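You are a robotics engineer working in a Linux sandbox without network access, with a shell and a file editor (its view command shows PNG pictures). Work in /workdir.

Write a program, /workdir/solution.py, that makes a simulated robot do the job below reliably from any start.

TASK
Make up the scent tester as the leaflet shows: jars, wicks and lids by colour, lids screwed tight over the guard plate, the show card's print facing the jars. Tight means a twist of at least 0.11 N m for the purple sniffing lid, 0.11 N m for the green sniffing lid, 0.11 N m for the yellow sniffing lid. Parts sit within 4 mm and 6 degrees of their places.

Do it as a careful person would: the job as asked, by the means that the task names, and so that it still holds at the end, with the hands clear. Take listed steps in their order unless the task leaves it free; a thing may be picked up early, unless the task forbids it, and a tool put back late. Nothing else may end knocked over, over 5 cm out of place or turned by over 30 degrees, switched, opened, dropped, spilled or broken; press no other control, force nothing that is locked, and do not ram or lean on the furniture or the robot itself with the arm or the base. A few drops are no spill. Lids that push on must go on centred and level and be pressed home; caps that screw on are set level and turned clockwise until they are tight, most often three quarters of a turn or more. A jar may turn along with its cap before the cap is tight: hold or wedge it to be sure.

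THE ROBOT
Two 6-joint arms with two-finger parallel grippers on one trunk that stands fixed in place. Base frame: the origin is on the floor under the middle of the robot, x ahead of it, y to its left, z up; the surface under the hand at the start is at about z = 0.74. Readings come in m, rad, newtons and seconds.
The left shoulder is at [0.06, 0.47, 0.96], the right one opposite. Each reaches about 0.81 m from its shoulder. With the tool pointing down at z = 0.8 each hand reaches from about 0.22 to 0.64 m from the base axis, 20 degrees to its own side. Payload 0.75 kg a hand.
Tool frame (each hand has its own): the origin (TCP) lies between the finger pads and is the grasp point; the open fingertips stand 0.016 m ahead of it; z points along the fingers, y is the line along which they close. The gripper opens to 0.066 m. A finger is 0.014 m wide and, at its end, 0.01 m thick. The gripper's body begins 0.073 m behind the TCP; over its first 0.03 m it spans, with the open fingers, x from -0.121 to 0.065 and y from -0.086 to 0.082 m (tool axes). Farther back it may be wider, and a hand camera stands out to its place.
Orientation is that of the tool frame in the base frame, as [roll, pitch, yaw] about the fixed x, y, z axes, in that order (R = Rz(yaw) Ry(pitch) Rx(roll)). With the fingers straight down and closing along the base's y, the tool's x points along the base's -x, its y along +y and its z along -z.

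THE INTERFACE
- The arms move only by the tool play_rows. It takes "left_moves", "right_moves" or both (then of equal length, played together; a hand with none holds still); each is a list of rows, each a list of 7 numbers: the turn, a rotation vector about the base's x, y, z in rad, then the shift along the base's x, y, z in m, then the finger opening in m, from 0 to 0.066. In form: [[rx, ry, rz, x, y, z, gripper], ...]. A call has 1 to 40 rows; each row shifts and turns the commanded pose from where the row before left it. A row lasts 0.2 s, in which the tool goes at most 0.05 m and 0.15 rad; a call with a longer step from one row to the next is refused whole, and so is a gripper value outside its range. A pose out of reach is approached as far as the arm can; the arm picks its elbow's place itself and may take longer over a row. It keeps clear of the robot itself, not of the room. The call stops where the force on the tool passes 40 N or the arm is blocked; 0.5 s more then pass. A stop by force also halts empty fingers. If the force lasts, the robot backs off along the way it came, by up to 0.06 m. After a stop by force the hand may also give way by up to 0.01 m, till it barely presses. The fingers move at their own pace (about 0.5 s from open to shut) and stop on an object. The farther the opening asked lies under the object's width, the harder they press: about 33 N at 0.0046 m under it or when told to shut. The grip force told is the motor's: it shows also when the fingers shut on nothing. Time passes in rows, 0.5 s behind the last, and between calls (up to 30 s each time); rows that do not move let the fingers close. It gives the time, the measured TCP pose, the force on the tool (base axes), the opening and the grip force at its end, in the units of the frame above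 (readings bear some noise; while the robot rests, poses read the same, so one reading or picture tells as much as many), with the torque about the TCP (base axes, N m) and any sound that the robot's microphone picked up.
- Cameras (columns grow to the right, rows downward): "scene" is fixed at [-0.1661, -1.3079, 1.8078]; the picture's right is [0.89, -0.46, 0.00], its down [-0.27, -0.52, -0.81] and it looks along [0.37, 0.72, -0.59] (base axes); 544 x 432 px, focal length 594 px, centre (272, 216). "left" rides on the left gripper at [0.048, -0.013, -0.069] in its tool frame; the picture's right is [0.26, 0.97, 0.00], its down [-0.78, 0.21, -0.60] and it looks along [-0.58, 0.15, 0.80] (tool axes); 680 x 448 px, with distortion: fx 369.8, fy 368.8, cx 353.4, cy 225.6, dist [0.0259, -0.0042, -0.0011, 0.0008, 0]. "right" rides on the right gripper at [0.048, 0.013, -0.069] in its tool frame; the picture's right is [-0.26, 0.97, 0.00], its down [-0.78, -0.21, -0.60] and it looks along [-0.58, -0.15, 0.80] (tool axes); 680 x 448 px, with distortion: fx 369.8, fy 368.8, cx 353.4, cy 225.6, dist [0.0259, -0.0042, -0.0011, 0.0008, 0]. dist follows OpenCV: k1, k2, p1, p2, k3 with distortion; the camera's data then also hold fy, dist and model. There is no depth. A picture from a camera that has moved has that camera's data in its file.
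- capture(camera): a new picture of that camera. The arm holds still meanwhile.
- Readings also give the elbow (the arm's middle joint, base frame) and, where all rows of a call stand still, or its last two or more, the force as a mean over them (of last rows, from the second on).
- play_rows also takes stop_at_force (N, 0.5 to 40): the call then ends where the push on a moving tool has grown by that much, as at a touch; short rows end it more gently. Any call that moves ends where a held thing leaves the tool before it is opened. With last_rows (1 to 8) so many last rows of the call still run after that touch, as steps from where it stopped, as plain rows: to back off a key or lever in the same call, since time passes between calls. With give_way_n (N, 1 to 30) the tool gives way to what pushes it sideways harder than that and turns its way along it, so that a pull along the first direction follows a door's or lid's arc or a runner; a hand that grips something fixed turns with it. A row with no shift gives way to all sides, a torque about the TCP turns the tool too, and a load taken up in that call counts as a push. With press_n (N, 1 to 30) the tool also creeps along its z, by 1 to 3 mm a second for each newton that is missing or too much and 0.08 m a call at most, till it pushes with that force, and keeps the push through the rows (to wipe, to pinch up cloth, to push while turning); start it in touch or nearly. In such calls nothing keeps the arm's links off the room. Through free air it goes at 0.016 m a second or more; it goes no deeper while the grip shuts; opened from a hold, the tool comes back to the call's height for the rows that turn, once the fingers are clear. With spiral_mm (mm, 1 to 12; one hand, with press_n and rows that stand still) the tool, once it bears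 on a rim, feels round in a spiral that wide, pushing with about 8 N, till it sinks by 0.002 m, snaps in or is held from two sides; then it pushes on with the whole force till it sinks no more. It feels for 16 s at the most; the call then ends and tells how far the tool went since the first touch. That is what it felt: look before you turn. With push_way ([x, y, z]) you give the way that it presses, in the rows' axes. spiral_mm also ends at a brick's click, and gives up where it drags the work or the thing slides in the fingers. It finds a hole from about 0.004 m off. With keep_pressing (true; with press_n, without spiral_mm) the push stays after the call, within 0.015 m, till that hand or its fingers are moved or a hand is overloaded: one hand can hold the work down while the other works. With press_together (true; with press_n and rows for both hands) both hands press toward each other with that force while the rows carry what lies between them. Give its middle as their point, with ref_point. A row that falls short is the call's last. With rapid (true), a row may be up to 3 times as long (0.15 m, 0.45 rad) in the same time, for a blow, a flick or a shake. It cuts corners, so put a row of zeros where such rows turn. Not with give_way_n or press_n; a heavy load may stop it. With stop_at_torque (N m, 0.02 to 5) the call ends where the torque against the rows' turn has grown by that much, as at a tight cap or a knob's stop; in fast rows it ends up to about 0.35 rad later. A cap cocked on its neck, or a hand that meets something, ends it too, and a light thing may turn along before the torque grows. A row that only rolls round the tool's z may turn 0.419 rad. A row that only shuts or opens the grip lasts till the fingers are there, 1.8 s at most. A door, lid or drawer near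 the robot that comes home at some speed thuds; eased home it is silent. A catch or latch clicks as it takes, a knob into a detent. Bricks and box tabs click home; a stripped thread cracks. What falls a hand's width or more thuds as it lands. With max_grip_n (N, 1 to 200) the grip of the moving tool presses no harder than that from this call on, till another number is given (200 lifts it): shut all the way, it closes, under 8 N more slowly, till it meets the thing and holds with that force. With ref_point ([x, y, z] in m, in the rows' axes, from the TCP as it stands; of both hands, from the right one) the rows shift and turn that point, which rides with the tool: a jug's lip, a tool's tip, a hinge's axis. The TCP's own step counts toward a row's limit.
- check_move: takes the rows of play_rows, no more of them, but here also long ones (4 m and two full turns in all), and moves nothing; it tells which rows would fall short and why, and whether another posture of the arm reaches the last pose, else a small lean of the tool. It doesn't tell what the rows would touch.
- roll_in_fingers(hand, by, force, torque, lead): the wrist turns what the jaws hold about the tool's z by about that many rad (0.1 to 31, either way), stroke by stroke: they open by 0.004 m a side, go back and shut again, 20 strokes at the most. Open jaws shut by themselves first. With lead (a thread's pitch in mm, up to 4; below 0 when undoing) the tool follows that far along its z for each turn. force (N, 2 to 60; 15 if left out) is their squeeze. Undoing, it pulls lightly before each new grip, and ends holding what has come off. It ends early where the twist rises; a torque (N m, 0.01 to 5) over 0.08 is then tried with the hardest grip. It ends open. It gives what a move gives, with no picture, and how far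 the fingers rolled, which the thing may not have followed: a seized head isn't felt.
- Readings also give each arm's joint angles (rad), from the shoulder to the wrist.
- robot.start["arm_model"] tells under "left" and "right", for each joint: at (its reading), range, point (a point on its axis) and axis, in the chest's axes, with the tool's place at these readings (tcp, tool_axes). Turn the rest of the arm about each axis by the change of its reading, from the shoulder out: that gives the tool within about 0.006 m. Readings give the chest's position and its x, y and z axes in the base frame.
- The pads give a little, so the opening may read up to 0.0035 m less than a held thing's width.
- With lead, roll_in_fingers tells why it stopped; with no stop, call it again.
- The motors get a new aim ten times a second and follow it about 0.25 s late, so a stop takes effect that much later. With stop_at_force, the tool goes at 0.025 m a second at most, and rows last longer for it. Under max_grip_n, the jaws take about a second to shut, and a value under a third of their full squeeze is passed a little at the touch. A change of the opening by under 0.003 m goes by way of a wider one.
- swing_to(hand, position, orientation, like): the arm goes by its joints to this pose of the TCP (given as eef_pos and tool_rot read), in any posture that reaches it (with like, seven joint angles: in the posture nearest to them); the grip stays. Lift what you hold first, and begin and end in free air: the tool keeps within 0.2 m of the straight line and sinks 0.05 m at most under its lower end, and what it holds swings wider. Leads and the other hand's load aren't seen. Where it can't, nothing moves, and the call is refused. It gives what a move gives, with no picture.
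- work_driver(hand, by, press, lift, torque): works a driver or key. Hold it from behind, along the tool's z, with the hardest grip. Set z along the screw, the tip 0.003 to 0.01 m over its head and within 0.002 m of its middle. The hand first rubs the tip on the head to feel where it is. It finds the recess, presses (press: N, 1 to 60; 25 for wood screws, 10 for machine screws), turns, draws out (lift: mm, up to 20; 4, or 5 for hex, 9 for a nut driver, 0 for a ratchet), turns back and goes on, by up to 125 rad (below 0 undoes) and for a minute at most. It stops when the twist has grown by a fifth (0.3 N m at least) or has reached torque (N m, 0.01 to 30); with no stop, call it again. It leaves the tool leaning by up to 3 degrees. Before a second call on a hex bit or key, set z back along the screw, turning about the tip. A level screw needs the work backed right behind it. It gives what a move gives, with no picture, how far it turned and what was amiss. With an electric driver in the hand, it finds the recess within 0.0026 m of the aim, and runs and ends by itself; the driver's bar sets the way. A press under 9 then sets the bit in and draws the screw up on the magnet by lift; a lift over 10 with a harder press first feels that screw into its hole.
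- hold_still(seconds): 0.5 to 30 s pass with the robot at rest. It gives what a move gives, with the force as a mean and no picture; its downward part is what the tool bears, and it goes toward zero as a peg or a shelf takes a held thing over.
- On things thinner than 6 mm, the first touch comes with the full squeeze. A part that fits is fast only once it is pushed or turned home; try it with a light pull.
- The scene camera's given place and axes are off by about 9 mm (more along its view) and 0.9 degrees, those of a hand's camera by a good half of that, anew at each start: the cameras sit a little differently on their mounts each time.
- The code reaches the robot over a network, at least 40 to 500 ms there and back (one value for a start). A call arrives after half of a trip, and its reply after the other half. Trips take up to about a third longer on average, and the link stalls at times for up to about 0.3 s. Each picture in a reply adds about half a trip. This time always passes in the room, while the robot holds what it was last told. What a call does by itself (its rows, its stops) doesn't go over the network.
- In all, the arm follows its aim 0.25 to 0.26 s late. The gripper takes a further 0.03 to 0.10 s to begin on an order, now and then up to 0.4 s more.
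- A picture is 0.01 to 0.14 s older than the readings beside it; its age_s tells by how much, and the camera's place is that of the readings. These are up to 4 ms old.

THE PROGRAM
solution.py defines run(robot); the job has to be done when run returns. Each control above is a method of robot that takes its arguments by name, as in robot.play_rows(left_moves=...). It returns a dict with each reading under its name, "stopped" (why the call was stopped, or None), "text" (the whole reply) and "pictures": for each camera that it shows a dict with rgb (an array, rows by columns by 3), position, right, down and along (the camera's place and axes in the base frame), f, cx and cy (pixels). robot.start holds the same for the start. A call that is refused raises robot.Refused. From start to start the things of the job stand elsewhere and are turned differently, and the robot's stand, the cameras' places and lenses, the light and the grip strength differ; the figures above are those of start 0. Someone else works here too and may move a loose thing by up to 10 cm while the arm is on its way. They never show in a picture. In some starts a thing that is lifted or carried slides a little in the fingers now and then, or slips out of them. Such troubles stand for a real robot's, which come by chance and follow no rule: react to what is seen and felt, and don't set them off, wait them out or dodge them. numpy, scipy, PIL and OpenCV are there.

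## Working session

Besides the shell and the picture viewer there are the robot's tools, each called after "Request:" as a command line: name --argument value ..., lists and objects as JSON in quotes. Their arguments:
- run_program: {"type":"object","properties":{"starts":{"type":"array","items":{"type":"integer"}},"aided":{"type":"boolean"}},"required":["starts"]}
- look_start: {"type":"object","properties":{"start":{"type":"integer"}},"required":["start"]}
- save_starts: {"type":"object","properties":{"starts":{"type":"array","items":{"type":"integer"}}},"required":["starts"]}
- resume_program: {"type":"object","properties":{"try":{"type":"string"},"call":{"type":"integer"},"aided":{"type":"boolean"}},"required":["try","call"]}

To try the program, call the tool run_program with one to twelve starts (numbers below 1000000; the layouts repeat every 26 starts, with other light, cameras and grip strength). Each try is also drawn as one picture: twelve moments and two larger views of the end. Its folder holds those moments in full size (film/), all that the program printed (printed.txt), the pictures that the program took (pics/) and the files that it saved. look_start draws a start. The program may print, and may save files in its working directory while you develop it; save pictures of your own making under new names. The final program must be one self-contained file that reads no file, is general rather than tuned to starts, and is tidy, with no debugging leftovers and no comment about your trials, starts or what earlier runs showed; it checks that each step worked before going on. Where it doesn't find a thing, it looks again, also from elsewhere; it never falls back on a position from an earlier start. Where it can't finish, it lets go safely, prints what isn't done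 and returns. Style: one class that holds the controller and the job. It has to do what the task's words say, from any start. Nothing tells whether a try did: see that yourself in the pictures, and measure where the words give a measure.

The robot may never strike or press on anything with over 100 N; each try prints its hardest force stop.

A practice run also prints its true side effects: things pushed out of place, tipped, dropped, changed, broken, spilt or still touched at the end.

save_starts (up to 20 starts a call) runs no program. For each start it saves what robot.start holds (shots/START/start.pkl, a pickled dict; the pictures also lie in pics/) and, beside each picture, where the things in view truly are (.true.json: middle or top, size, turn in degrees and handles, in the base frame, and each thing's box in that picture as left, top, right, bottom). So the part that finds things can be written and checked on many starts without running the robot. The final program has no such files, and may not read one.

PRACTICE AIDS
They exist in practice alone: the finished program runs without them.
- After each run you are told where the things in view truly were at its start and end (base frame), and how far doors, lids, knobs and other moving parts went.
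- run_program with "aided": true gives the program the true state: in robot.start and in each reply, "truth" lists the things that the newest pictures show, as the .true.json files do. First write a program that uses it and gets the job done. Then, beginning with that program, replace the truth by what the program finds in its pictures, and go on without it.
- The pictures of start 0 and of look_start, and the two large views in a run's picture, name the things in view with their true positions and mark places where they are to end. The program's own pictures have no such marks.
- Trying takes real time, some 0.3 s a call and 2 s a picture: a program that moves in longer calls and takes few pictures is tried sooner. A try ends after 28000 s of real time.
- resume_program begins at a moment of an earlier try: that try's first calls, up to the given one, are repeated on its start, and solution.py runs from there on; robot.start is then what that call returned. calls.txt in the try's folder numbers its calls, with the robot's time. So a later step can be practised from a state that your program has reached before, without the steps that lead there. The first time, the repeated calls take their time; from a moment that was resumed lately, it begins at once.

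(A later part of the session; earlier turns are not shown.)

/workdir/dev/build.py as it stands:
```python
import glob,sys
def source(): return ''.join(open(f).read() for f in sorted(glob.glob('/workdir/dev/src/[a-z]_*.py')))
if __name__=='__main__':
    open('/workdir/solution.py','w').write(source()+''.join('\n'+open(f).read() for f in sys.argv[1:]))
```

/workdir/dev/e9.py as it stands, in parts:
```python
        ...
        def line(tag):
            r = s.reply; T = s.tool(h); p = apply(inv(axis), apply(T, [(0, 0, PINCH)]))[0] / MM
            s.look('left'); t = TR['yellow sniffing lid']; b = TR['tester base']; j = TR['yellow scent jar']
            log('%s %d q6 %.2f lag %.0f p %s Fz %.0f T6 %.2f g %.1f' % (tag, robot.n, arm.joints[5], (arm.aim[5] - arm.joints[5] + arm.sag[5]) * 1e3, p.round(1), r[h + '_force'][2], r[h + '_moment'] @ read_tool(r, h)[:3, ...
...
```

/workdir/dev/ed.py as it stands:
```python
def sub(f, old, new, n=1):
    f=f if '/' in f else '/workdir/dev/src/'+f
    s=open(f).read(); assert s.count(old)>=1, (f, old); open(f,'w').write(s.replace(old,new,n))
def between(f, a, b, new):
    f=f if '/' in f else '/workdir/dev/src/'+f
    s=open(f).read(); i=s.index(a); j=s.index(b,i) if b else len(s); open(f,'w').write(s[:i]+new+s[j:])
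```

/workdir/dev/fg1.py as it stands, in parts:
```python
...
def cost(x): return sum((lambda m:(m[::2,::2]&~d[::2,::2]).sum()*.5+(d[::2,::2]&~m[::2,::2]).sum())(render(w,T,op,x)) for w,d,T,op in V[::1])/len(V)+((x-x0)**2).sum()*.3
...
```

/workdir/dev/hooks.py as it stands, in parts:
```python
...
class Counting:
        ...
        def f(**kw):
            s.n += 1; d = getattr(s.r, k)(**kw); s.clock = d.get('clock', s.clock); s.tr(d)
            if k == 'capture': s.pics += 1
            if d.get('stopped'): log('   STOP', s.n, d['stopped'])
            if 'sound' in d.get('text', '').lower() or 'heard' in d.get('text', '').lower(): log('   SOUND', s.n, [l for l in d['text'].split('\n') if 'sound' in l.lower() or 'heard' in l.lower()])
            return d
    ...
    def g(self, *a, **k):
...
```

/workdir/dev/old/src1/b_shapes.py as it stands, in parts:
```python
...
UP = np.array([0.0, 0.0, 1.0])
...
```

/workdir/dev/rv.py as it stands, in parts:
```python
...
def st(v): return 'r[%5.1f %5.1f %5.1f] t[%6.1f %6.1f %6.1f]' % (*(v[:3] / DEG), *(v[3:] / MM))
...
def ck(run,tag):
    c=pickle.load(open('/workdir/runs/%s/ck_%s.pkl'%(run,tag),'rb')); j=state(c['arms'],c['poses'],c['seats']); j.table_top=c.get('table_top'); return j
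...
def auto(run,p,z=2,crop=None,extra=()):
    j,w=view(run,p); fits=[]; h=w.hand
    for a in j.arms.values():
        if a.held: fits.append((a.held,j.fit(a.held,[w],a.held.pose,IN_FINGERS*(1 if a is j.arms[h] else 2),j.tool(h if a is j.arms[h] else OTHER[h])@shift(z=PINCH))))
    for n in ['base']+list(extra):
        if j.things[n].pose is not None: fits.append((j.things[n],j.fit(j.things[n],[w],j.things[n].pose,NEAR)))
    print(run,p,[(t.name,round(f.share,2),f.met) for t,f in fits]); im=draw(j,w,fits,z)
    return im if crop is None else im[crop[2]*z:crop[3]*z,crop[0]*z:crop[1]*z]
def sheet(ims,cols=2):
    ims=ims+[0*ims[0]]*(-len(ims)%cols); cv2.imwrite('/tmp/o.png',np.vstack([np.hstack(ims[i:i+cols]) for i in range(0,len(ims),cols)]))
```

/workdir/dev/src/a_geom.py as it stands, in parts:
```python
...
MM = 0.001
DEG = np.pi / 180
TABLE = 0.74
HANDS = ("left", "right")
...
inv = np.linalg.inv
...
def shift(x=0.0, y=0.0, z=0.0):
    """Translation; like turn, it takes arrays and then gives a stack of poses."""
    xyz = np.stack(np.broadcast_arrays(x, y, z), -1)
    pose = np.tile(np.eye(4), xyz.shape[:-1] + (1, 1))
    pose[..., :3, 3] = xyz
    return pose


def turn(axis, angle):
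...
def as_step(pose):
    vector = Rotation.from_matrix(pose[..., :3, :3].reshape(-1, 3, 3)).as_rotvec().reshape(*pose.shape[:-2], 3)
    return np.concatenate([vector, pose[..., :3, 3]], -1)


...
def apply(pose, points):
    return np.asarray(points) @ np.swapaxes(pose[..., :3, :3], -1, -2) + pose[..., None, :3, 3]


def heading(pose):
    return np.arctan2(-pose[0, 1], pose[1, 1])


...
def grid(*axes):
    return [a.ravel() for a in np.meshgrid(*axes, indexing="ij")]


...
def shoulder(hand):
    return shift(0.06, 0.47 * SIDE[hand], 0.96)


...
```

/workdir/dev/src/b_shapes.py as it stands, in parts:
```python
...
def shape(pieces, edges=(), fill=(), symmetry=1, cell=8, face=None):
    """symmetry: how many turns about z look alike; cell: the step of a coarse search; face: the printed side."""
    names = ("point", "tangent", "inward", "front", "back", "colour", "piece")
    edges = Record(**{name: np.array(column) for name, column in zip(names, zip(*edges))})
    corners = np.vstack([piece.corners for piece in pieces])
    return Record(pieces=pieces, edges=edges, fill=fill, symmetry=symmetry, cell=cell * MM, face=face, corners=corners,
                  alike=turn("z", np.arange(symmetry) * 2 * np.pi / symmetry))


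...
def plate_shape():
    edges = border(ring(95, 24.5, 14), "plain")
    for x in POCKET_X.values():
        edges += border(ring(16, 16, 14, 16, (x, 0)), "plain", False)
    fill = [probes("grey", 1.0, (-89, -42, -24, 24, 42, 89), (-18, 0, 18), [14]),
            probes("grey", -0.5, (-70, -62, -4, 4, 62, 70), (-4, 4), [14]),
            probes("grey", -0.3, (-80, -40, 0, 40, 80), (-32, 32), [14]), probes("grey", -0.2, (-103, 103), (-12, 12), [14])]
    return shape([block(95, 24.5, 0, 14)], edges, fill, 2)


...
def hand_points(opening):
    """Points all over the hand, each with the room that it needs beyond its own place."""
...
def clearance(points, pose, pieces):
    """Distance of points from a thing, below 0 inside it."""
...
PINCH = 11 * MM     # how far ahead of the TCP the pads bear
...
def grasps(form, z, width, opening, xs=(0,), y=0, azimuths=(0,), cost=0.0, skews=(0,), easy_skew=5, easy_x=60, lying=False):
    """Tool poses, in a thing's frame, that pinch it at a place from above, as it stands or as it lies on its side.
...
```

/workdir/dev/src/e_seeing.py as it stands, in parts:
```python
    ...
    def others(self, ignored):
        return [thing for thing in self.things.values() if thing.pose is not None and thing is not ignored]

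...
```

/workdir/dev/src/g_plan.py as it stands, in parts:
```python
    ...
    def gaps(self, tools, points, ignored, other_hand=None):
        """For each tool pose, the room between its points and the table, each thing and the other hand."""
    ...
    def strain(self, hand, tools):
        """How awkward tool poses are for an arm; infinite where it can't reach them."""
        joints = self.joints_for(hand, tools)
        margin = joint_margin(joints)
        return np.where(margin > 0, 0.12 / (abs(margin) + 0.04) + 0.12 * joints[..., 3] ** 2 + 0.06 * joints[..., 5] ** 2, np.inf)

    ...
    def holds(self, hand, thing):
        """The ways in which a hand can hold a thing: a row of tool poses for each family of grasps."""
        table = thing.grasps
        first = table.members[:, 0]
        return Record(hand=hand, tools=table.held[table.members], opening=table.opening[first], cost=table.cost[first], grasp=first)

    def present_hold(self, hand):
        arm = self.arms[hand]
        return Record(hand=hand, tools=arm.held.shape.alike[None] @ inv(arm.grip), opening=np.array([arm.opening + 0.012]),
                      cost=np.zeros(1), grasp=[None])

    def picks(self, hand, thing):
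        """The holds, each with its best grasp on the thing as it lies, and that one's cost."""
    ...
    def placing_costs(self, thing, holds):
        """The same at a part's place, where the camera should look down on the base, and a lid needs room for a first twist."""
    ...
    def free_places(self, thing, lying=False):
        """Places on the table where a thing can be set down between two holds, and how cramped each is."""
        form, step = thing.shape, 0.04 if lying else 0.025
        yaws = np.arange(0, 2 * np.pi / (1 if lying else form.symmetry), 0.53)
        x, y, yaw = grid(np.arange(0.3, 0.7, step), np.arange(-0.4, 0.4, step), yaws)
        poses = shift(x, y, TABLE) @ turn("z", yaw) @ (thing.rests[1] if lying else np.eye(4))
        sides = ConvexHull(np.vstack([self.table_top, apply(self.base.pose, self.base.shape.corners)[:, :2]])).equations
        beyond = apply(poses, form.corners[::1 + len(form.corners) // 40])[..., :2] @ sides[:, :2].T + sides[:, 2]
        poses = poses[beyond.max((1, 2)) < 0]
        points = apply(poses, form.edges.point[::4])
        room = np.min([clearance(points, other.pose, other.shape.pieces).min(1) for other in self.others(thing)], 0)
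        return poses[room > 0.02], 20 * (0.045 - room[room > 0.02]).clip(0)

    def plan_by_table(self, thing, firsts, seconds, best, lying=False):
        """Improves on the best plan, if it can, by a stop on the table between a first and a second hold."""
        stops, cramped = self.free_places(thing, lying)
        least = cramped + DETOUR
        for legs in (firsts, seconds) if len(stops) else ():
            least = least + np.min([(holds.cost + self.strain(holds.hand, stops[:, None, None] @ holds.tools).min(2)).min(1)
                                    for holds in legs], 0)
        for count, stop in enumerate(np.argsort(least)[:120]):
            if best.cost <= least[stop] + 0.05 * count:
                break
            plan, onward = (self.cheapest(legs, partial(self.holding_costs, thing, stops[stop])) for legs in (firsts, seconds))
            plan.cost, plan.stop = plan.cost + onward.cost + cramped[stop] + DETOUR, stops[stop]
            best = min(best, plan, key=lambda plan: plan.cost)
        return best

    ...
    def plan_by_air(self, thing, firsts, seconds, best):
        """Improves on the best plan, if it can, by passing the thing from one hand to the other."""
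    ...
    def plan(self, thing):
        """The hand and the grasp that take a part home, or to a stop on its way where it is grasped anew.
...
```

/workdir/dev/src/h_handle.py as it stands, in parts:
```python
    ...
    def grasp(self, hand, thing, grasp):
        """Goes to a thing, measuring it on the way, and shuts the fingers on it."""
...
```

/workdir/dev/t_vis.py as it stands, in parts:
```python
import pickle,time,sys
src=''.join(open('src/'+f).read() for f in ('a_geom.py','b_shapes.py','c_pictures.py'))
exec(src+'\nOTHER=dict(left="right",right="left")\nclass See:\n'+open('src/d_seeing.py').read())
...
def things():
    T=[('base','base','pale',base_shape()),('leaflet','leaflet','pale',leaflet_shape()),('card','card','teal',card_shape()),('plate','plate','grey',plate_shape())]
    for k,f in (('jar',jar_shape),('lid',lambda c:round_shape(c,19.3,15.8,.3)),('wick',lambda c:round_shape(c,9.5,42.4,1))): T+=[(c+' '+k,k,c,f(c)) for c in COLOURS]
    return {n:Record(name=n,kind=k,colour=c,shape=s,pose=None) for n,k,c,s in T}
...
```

```bash
cd /workdir/dev; cat > t11.py <<'E'
from rv import *
R='028_start1'
ims=[auto(R,p,1,extra=['plate']) for p in (149,157)]+[auto(R,p,1) for p in (161,163)]
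R='028_start8'
ims+=[auto(R,122,1,extra=['plate']),auto(R,124,1)]
sheet(ims)
j=ck(R,'0390'); t=j.things['plate']; a=j.arms['right']
pts=apply(inv(a.grip),hand_points(.02)[:,:3]); print('lowest',pts[:,2].min()/MM, (inv(a.grip)@shift(z=PINCH))[:3,3]/MM, st(as_step(inv(a.grip))))
hold=j.present_hold('right'); places,cr=j.free_places(t); print(len(places))
s=j.strain('right',places[:,None]@hold.tools[0]); print(np.isfinite(s).sum())
o=np.argsort(s.min(1))[:5]
for k in o:
    T=places[k]@hold.tools[0][s[k].argmin()]; g=j.gaps(T[None],hand_points(.02),t)[0]; names=['table']+[x.name for x in j.others(t)]; print(places[k][:2,3],names[g.argmin()],g.min()/MM)
E
python3 t11.py
```

```text
028_start1 149 [('base', np.float64(0.96), 463)]
028_start1 157 [('base', np.float64(0.82), 14), ('plate', np.float64(0.6), 129)]
028_start1 161 [('plate', np.float64(0.39), 103), ('base', np.float64(0.45), 10)]
028_start1 163 [('plate', np.float64(0.51), 151), ('base', np.float64(0.93), 120)]
028_start8 122 [('base', np.float64(0.57), 8), ('plate', np.float64(0.62), 66)]
028_start8 124 [('plate', np.float64(0.88), 44), ('base', np.float64(0.62), 5)]
lowest 3.941331759651428 [-65.58  20.21  11.78] r[-176.6  -0.4 -34.9] t[ -69.8   20.2   22.0]
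287
2
[  0.65  -0.05] card -3.4022683726637126
[  0.60  -0.05] card -2.7149557766681176
[  0.65   0.20] table 3.9413317596513897
[  0.65   0.20] leaflet -0.29076427520676773
[  0.65   0.23] left neighbour 3.017746014756883
```

View /tmp/o.png

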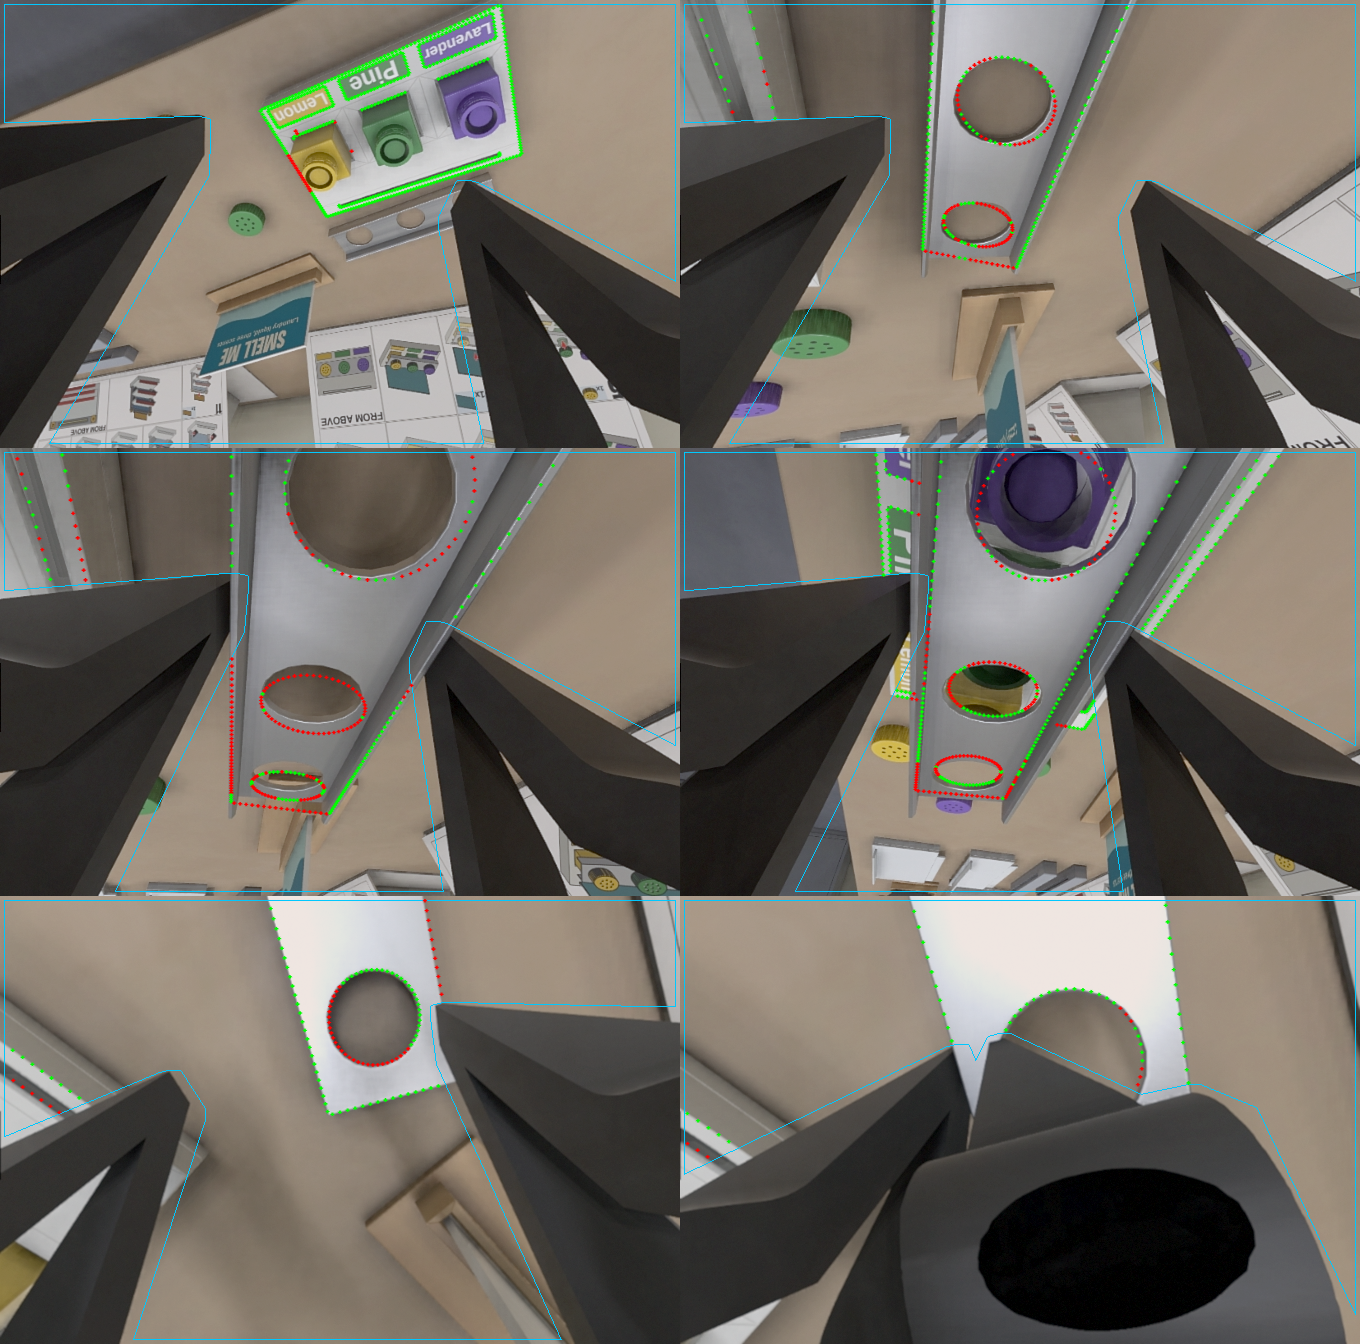

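```bash
cd /workdir/dev; cat > mp.py <<'E'
from rv import *
def tmap(j,marks=(),S=900):
    im=np.full((int(.75*S),int(1.3*S),3),255,np.uint8); px=lambda p:(int((.65-p[1])*S),int((.95-p[0])*S))
    for p in j.table_top[::3]: cv2.circle(im,px(p),1,(200,220,240),-1)
    for t in j.others(None):
        for pc in t.shape.pieces:
            P=apply(t.pose,pc.corners); cv2.polylines(im,[cv2.convexHull(np.array([px(p) for p in P]))],True,{'purple':(200,0,150),'green':(0,160,0),'yellow':(0,180,200),'teal':(150,150,0)}.get(t.colour,(90,90,90)),1)
    for h in HANDS: cv2.circle(im,px(shoulder(h)[:2,3]),int(.57*S),(220,220,220),1)
    for P,c in marks:
        a,b=apply(P,[(-.01,0,0),(.01,0,0)]); cv2.line(im,px(a),px(b),c,1)
    return im
E
cat > t8.py <<'E'
from mp import *
import os
R='028_start8'; tag=sorted(f for f in os.listdir('/workdir/runs/'+R) if f.startswith('ck_') and int(f[3:7])<=378)[-1][3:7]
j=ck(R,tag); t=j.things['plate']; P,cr=j.free_places(t); p=j.plan(t); print(p.cost,p.hand,p.stop[:2,3],heading(p.stop)/DEG)
im=tmap(j,[(x,(0,0,255)) for x in P]+[(p.stop@np.diag([9.5,1,1,1]),(255,0,0))]); cv2.imwrite('/tmp/o.png',im)
for h in HANDS:
    q=j.picks(h,t); k=np.argsort(q.cost)[:8]; print(h,[(round(q.cost[i],1),round(np.arcsin(-t.grasps.held[q.grasp[i]][2,0])/DEG),((t.grasps.held[q.grasp[i]]@shift(z=PINCH))[:2,3]/MM).round().tolist()) for i in k if np.isfinite(q.cost[i])])
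E
python3 t8.py
```

```text
17.29942137594903 right [  0.40   0.18] 91.1002894258009
left []
right [(np.float64(4.3), 15, [-66.0, 20.0]), (np.float64(4.6), -15, [-66.0, 20.0]), (np.float64(4.8), 23, [-66.0, 20.0]), (np.float64(6.8), -22, [-66.0, 20.0]), (np.float64(6.9), 7, [-66.0, 20.0])]
```

View /tmp/o.png

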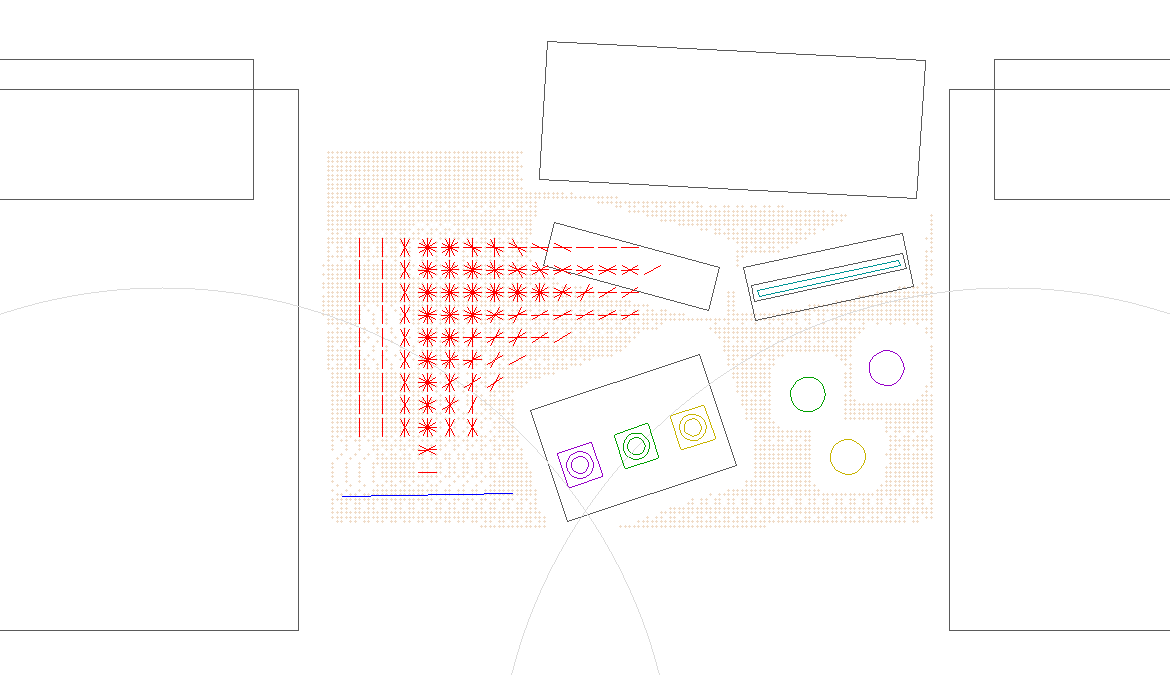

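```bash
cd /workdir/dev; python3 - <<'E'
from ed import *
between('g_plan.py','''        form, step = thing.shape''','''    def plan_by_table''','''        form, step = thing.shape, 0.04 if lying else 0.02
        yaws = np.arange(0, 2 * np.pi / (1 if lying else form.symmetry), np.pi / (12 if thing.kind == "plate" else 6))
        x, y, yaw = grid(np.arange(0.3, 0.7, step), np.arange(-0.4, 0.4, step), yaws)
        poses = shift(x, y, TABLE) @ turn("z", yaw) @ (thing.rests[1] if lying else np.eye(4))
        sides = ConvexHull(np.vstack([self.table_top, apply(self.base.pose, self.base.shape.corners)[:, :2]])).equations
        beyond = (apply(poses, form.corners[::1 + len(form.corners) // 40])[..., :2] @ sides[:, :2].T + sides[:, 2]).max((1, 2))
        poses, beyond = poses[beyond < 0.015], beyond[beyond < 0.015]
        points = apply(poses, form.edges.point[::4])
        room = np.min([clearance(points, other.pose, other.shape.pieces).min(1) for other in self.others(thing)], 0)
        cramped = 20 * (0.045 - room).clip(0) + 150 * (0.02 - room).clip(0) + 100 * beyond.clip(0)
        return poses[room > 0.009], cramped[room > 0.009]

''')
sub('b_shapes.py','edges, fill, 2)','edges, fill, 2, face=UP)')
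sub('b_shapes.py','face: the printed side.','face: the side to look at.')
E
cat >> t8.py <<'E'
t0=time.time(); j.plan(t); print(time.time()-t0,len(P))
F=[j.picks(h,t) for h in HANDS]; S=[j.holds(h,t) for h in HANDS]
for h in S: h.cost=h.cost+j.placing_costs(t,h).min(1)
t0=time.time(); b=j.plan_by_air(t,F,S,Record(cost=np.inf)); print(b.cost,time.time()-t0)
if np.isfinite(b.cost):
  for g in (b.grasp,b.taker): print(round(np.arcsin(-t.grasps.held[g][2,0])/DEG),((t.grasps.held[g]@shift(z=PINCH))[:2,3]/MM).round())
E
python3 t8.py
```

```text
9.926843253543167 right [  0.46  -0.20] 14.999999999999998
left []
right [(np.float64(4.3), 15, [-66.0, 20.0]), (np.float64(4.6), -15, [-66.0, 20.0]), (np.float64(4.8), 23, [-66.0, 20.0]), (np.float64(6.8), -22, [-66.0, 20.0]), (np.float64(6.9), 7, [-66.0, 20.0])]
6.4477574825286865 1282
9.552956584542942 0.26366305351257324
-15 [-66.00  20.00]
-30 [ 45.00   0.00]
```

View /tmp/o.png

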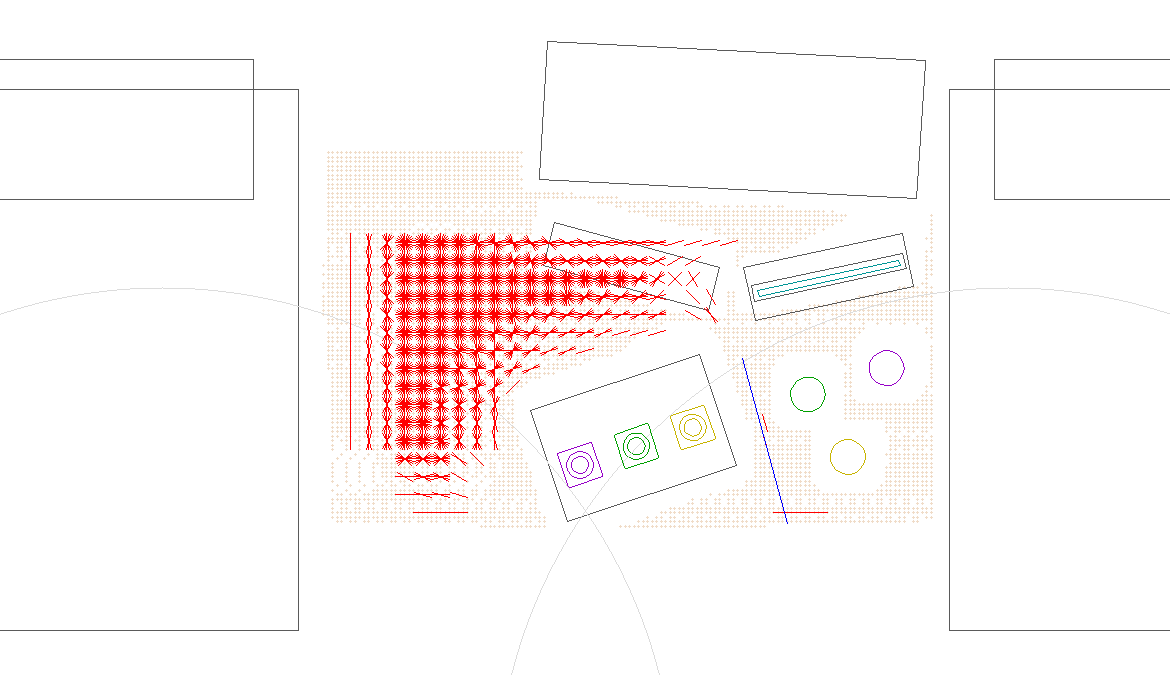

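```bash
cd /workdir/dev; ls; wc -l src/*; cat build.py; cat hooks.py
```

```text
ba0.py
build.py
cal0.py
cal1.py
cal2.py
carve.py
carve2.py
col0.py
col1.py
drop.py
e1.py
e10.py
e2.py
e3.py
e4.py
e5.py
e6.py
e7.py
e8.py
e9.py
ed.py
fg0.py
fg1.py
fit0.py
fr0.py
fr1.py
fr2.py
fr3.py
hooks.py
kin.py
lay.py
lg.sh
mont.py
mp.py
old
rv.py
src
src_019
src_025
sumry.sh
sv.py
t11.py
t12.py
t12b.py
t12c.py
t8.py
t_base.py
t_c.py
t_c3.py
t_card.py
t_card2.py
t_dim.py
t_id.py
t_kin.py
t_m.py
t_n.py
t_pl2.py
t_pl3.py
t_plan.py
t_plate.py
t_top.py
t_vis.py
t_vis1.py
t_vis2.py
t_vis3.py
t_vis4.py
vis0.py
x1.py
xlib.py
  191 src/a_geom.py
  275 src/b_shapes.py
  103 src/c_pictures.py
  179 src/d_arms.py
  317 src/e_seeing.py
   96 src/f_calib.py
  210 src/g_plan.py
  363 src/h_handle.py
 1734 total
import glob,sys
def source(): return ''.join(open(f).read() for f in sorted(glob.glob('/workdir/dev/src/[a-z]_*.py')))
if __name__=='__main__':
    open('/workdir/solution.py','w').write(source()+''.join('\n'+open(f).read() for f in sys.argv[1:]))
import pickle, time, os, traceback
np.set_printoptions(linewidth=220, formatter={'float': lambda v: '%6.2f' % v})
LOG = open('log.txt', 'w', buffering=1)
def log(*a): print(*a, file=LOG)
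class Counting:
    def __init__(s, robot): s.r = robot; s.start = robot.start; s.Refused = robot.Refused; s.n = 0; s.pics = 0; s.clock = 0; s.truth = {}; s.tr(robot.start)
    def tr(s, d):
        t = d.get('truth', []); t = t['things'] if isinstance(t, dict) else t
        for x in t: s.truth[x['name']] = x
    def __getattr__(s, k):
        def f(**kw):
            s.n += 1; d = getattr(s.r, k)(**kw); s.clock = d.get('clock', s.clock); s.tr(d)
            if k == 'capture': s.pics += 1
            if d.get('stopped'): log('   STOP', s.n, d['stopped'])
            if 'sound' in d.get('text', '').lower() or 'heard' in d.get('text', '').lower(): log('   SOUND', s.n, [l for l in d['text'].split('\n') if 'sound' in l.lower() or 'heard' in l.lower()])
            return d
        return f
def st(v): return 'r[%5.1f %5.1f %5.1f] t[%6.1f %6.1f %6.1f]' % (*(v[:3] / DEG), *(v[3:] / MM))
def wrap(name, after):
    f = getattr(ScentTester, name, None)
    if f is None: return
    def g(self, *a, **k):
        pre = {n: t.pose for n, t in self.things.items()}
        try: r = f(self, *a, **k)
        except RuntimeError as e:
            if not getattr(e, 'seen', 0): log('!!', self.robot.n, 'p%d' % self.robot.pics, name, e, getattr(self, 'first', '')); e.seen = 1
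            raise
        m = after(self, r, pre, *a, **k)
        if m: log('%4d p%-3d %6.1f %s %s' % (self.robot.n, self.robot.pics, self.robot.clock, name, m))
        return r
    setattr(ScentTester, name, g)
def _fit(s, r, pre, t, views, *a, **k):
    s.last = r; s.nfit = getattr(s, 'nfit', 0) + 1
    if s.nfit == 1: s.first = ''
    if s.nfit <= 2: s.first += '[%s %.2f/%d]' % (t.name, r.share, r.expected)
def _look(s, r, pre, hand):
    s.view = r; s.nfit = 0
    os.makedirs('v', exist_ok=True)
    pickle.dump(dict(hand=hand, camera=r.camera, joints=r.joints, focal=r.focal, centre=r.centre, distortion=r.distortion, arms={h: {k: (v.name if k == 'held' and v else v) for k, v in vars(a).items()} for h, a in s.arms.items()}, poses=pre, seats={n: t.seat for n, t in s.things.items()}, n=s.robot.n), open('v/%03d.pkl' % s.robot.pics, 'wb'))
def lastfit(s): return 'share %.2f met %d n%d' % (s.last.share, s.last.met, s.nfit)
def fm(s, h): return 'F%s M%s' % (np.array(s.reply[h + '_force']), np.array(s.reply[h + '_moment']))
PLAYS = []
def _play(s, r, pre, h, aims, **k):
    a = s.arms[h]
    if len(aims): PLAYS.append((s.robot.n, h, aims[-1], a.joints, a.held.kind if a.held else None, a.bias))
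def _follow(s, r, pre, h, W, pace=0.04, free=True):
    PLAYS[-1] += (W[-1], free, len(W))
def _wt(s, r, pre, h):
    lid = [t for t in s.parts if t.kind == 'lid' and not t.tight][0]; p = apply(inv(s.base.pose @ lid.home), apply(s.tool(h), [(0, 0, PINCH)]))[0] / MM
    return '%.2f turned %.1f g %.0f p %s' % (r, lid.turned, s.reply[h + '_finger_force'], p.round(1))
def tilt(T): return np.arcsin(-T[2, 0]) / DEG
wrap('fit', _fit); wrap('look', _look); wrap('play', _play); wrap('follow', _follow); wrap('wrist_torque', _wt)
wrap('see_base', lambda s, r, pre, h, w: '%s %s %s' % (h, bool(r), lastfit(s) if hasattr(s, 'last') else ''))
wrap('solve_calibration', lambda s, r, pre, x: str(r) if len(r) in (8, 16) or r.max() > 8 else '')
wrap('locate', lambda s, r, pre, t, *a: '%s %s %s' % (t.name, r, '' if t.pose is None else '%s %.0f up %.1f' % (t.pose[:3, 3] / MM, heading(t.pose) / DEG, t.pose[2, 2])))
wrap('sight', lambda s, r, pre, t, *a: '%s %s %s%s' % (t.name, lastfit(s), st(difference(t.pose, pre[t.name])), '' if t.seat is None else ' seat ' + st(as_step(inv(t.home) @ t.seat @ turn('z', -heading(t.seat))))))
wrap('measure_held', lambda s, r, pre, h, v: '%s %s %s' % (s.arms[h].held.name, lastfit(s), st(as_step(inv(s.tool(h) @ shift(z=PINCH)) @ s.arms[h].held.pose @ inv(pre[s.arms[h].held.name]) @ s.tool(h) @ shift(z=PINCH)))))
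wrap('settle', lambda s, r, pre, h, g, p, *a, **k: st(s.error(h, g, p)))
wrap('slide', lambda s, r, pre, h, g, **k: '%s Fz %.0f' % (st(s.error(h, g)), s.reply[h + '_force'][2]))
wrap('travel', lambda s, r, pre, h, g: '%s %s q%s' % (h, st(s.error(h, g)), s.arms[h].joints))
wrap('fingers', lambda s, r, pre, h, w, *a: '%.1f -> %.1f %.1fN' % (w / MM, s.arms[h].opening / MM, s.reply[h + '_finger_force']))
wrap('lower', lambda s, r, pre, h, home: '%s %s %.1f' % (s.arms[h].held.name, r, s.height_over(h, home) / MM))
wrap('plan', lambda s, r, pre, t: '======== %s %s cost %.1f %s ' % (t.name, r.hand, r.cost, 'direct' if r.stop is None else 'table' if r.taker is None else 'air') + ('held' if r.grasp is None else 'tilt %.0f w %.0f sq %s' % (tilt(t.grasps.held[r.grasp]), t.grasps.width[r.grasp] / MM, t.grasps.square[r.grasp])))
def _where(s, h, home):
    a = s.arms[h]; e = -s.error(h, home, a.grip[:3, 3])[3:] / MM; e[2] -= a.held.guide / MM; return '(%.1f %.1f %.1f)' % tuple(e)
_sink0, _jig0 = ScentTester.sink, ScentTester.jiggle
def _jig(s, h, home): s.trail.append(_where(s, h, home)); _jig0(s, h, home)
def _sink(s, h, home, height, limit):
    s.trail = []; r = _sink0(s, h, home, height, limit); t = s.arms[h].held
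    log('%4d p%-3d %6.1f sink %s to %.0f %s n=%d %s' % (s.robot.n, s.robot.pics, s.robot.clock, t.name, (height - t.guide) / MM, r, len(s.trail), ' '.join(s.trail + [_where(s, h, home)]))); return r
ScentTester.sink, ScentTester.jiggle = _sink, _jig
wrap('anchor', lambda s, r, pre, h: '%s %s %s' % (h, r, ((s.arms[h].aim + lags(s.arms[h].joints)[0] - s.arms[h].joints) * 1e3)))
wrap('plan_stroke', lambda s, r, pre, t: '======== %s %s n %d tilt %.0f' % (t.name, r[0], len(r[1]), tilt(r[1][0])))
def _adv(s, r, pre, part):
    pickle.dump(PLAYS, open('plays.pkl', 'wb')); pickle.dump(dump(s), open('ck_%04d.pkl' % s.robot.n, 'wb'))
    return 'CK %s done %s cpu %.0f' % (part.name, s.is_done(part), time.process_time())
wrap('advance', _adv); wrap('locate_fallen', lambda s, r, pre, t, *v: '%s %s %s' % (t.name, t.seat is not None and st(as_step(t.seat)), lastfit(s))); wrap('recover', lambda s, r, pre: 'ok'); wrap('calibrate', lambda s, r, pre: _adv(s, r, pre, s.parts[0]))
def dump(s): return dict(table_top=s.table_top, n=s.robot.n, pics=s.robot.pics, arms={h: {k: (v.name if k == 'held' and v else v) for k, v in vars(a).items()} for h, a in s.arms.items()}, poses={n: t.pose for n, t in s.things.items()}, seats={n: t.seat for n, t in s.things.items()}, extra={n: {k: v for k, v in vars(t).items() if k in ('turned', 'tight')} for n, t in s.things.items()})
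def save(s, tag):
    pickle.dump(dump(s), open('ck_%s.pkl' % tag.replace(' ', '_'), 'wb')); log('CHECKPOINT', tag, s.robot.n)
def load(robot, f):
    c = pickle.load(open('/workdir/runs/' + f, 'rb'))
    start = robot.start; robot.start = pickle.load(open('/workdir/shots/0/start.pkl', 'rb')); s = ScentTester(robot); robot.start = start
    for n, t in s.things.items():
        t.pose, t.seat = c['poses'].get(n), c['seats'].get(n); vars(t).update({k: v for k, v in c.get('extra', {}).get(n, {}).items() if k in ('turned', 'tight')})
    for h, a in c['arms'].items(): vars(s.arms[h]).update(a)
    for a in s.arms.values():
        a.held = s.things[a.held] if a.held else None
        if hasattr(a, 'sag'): a.aim = a.aim + a.sag
    s.unsurveyed = False; s.calibrated = True; s.table_top = c.get('table_top', s.table_top)
    robot.n = c['n']; s.play('left', [], rest=1); return s
def finish(s):
    s.run()
def guarded(robot, f):
    try: f()
    except Exception: log(traceback.format_exc()); print(traceback.format_exc()[-400:])
    pickle.dump(PLAYS, open('plays.pkl', 'wb')); print(robot.n, 'calls', robot.pics, 'pics', 'cpu %.0f' % time.process_time())
def run(robot):
    robot = Counting(robot); guarded(robot, ScentTester(robot).run)
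```

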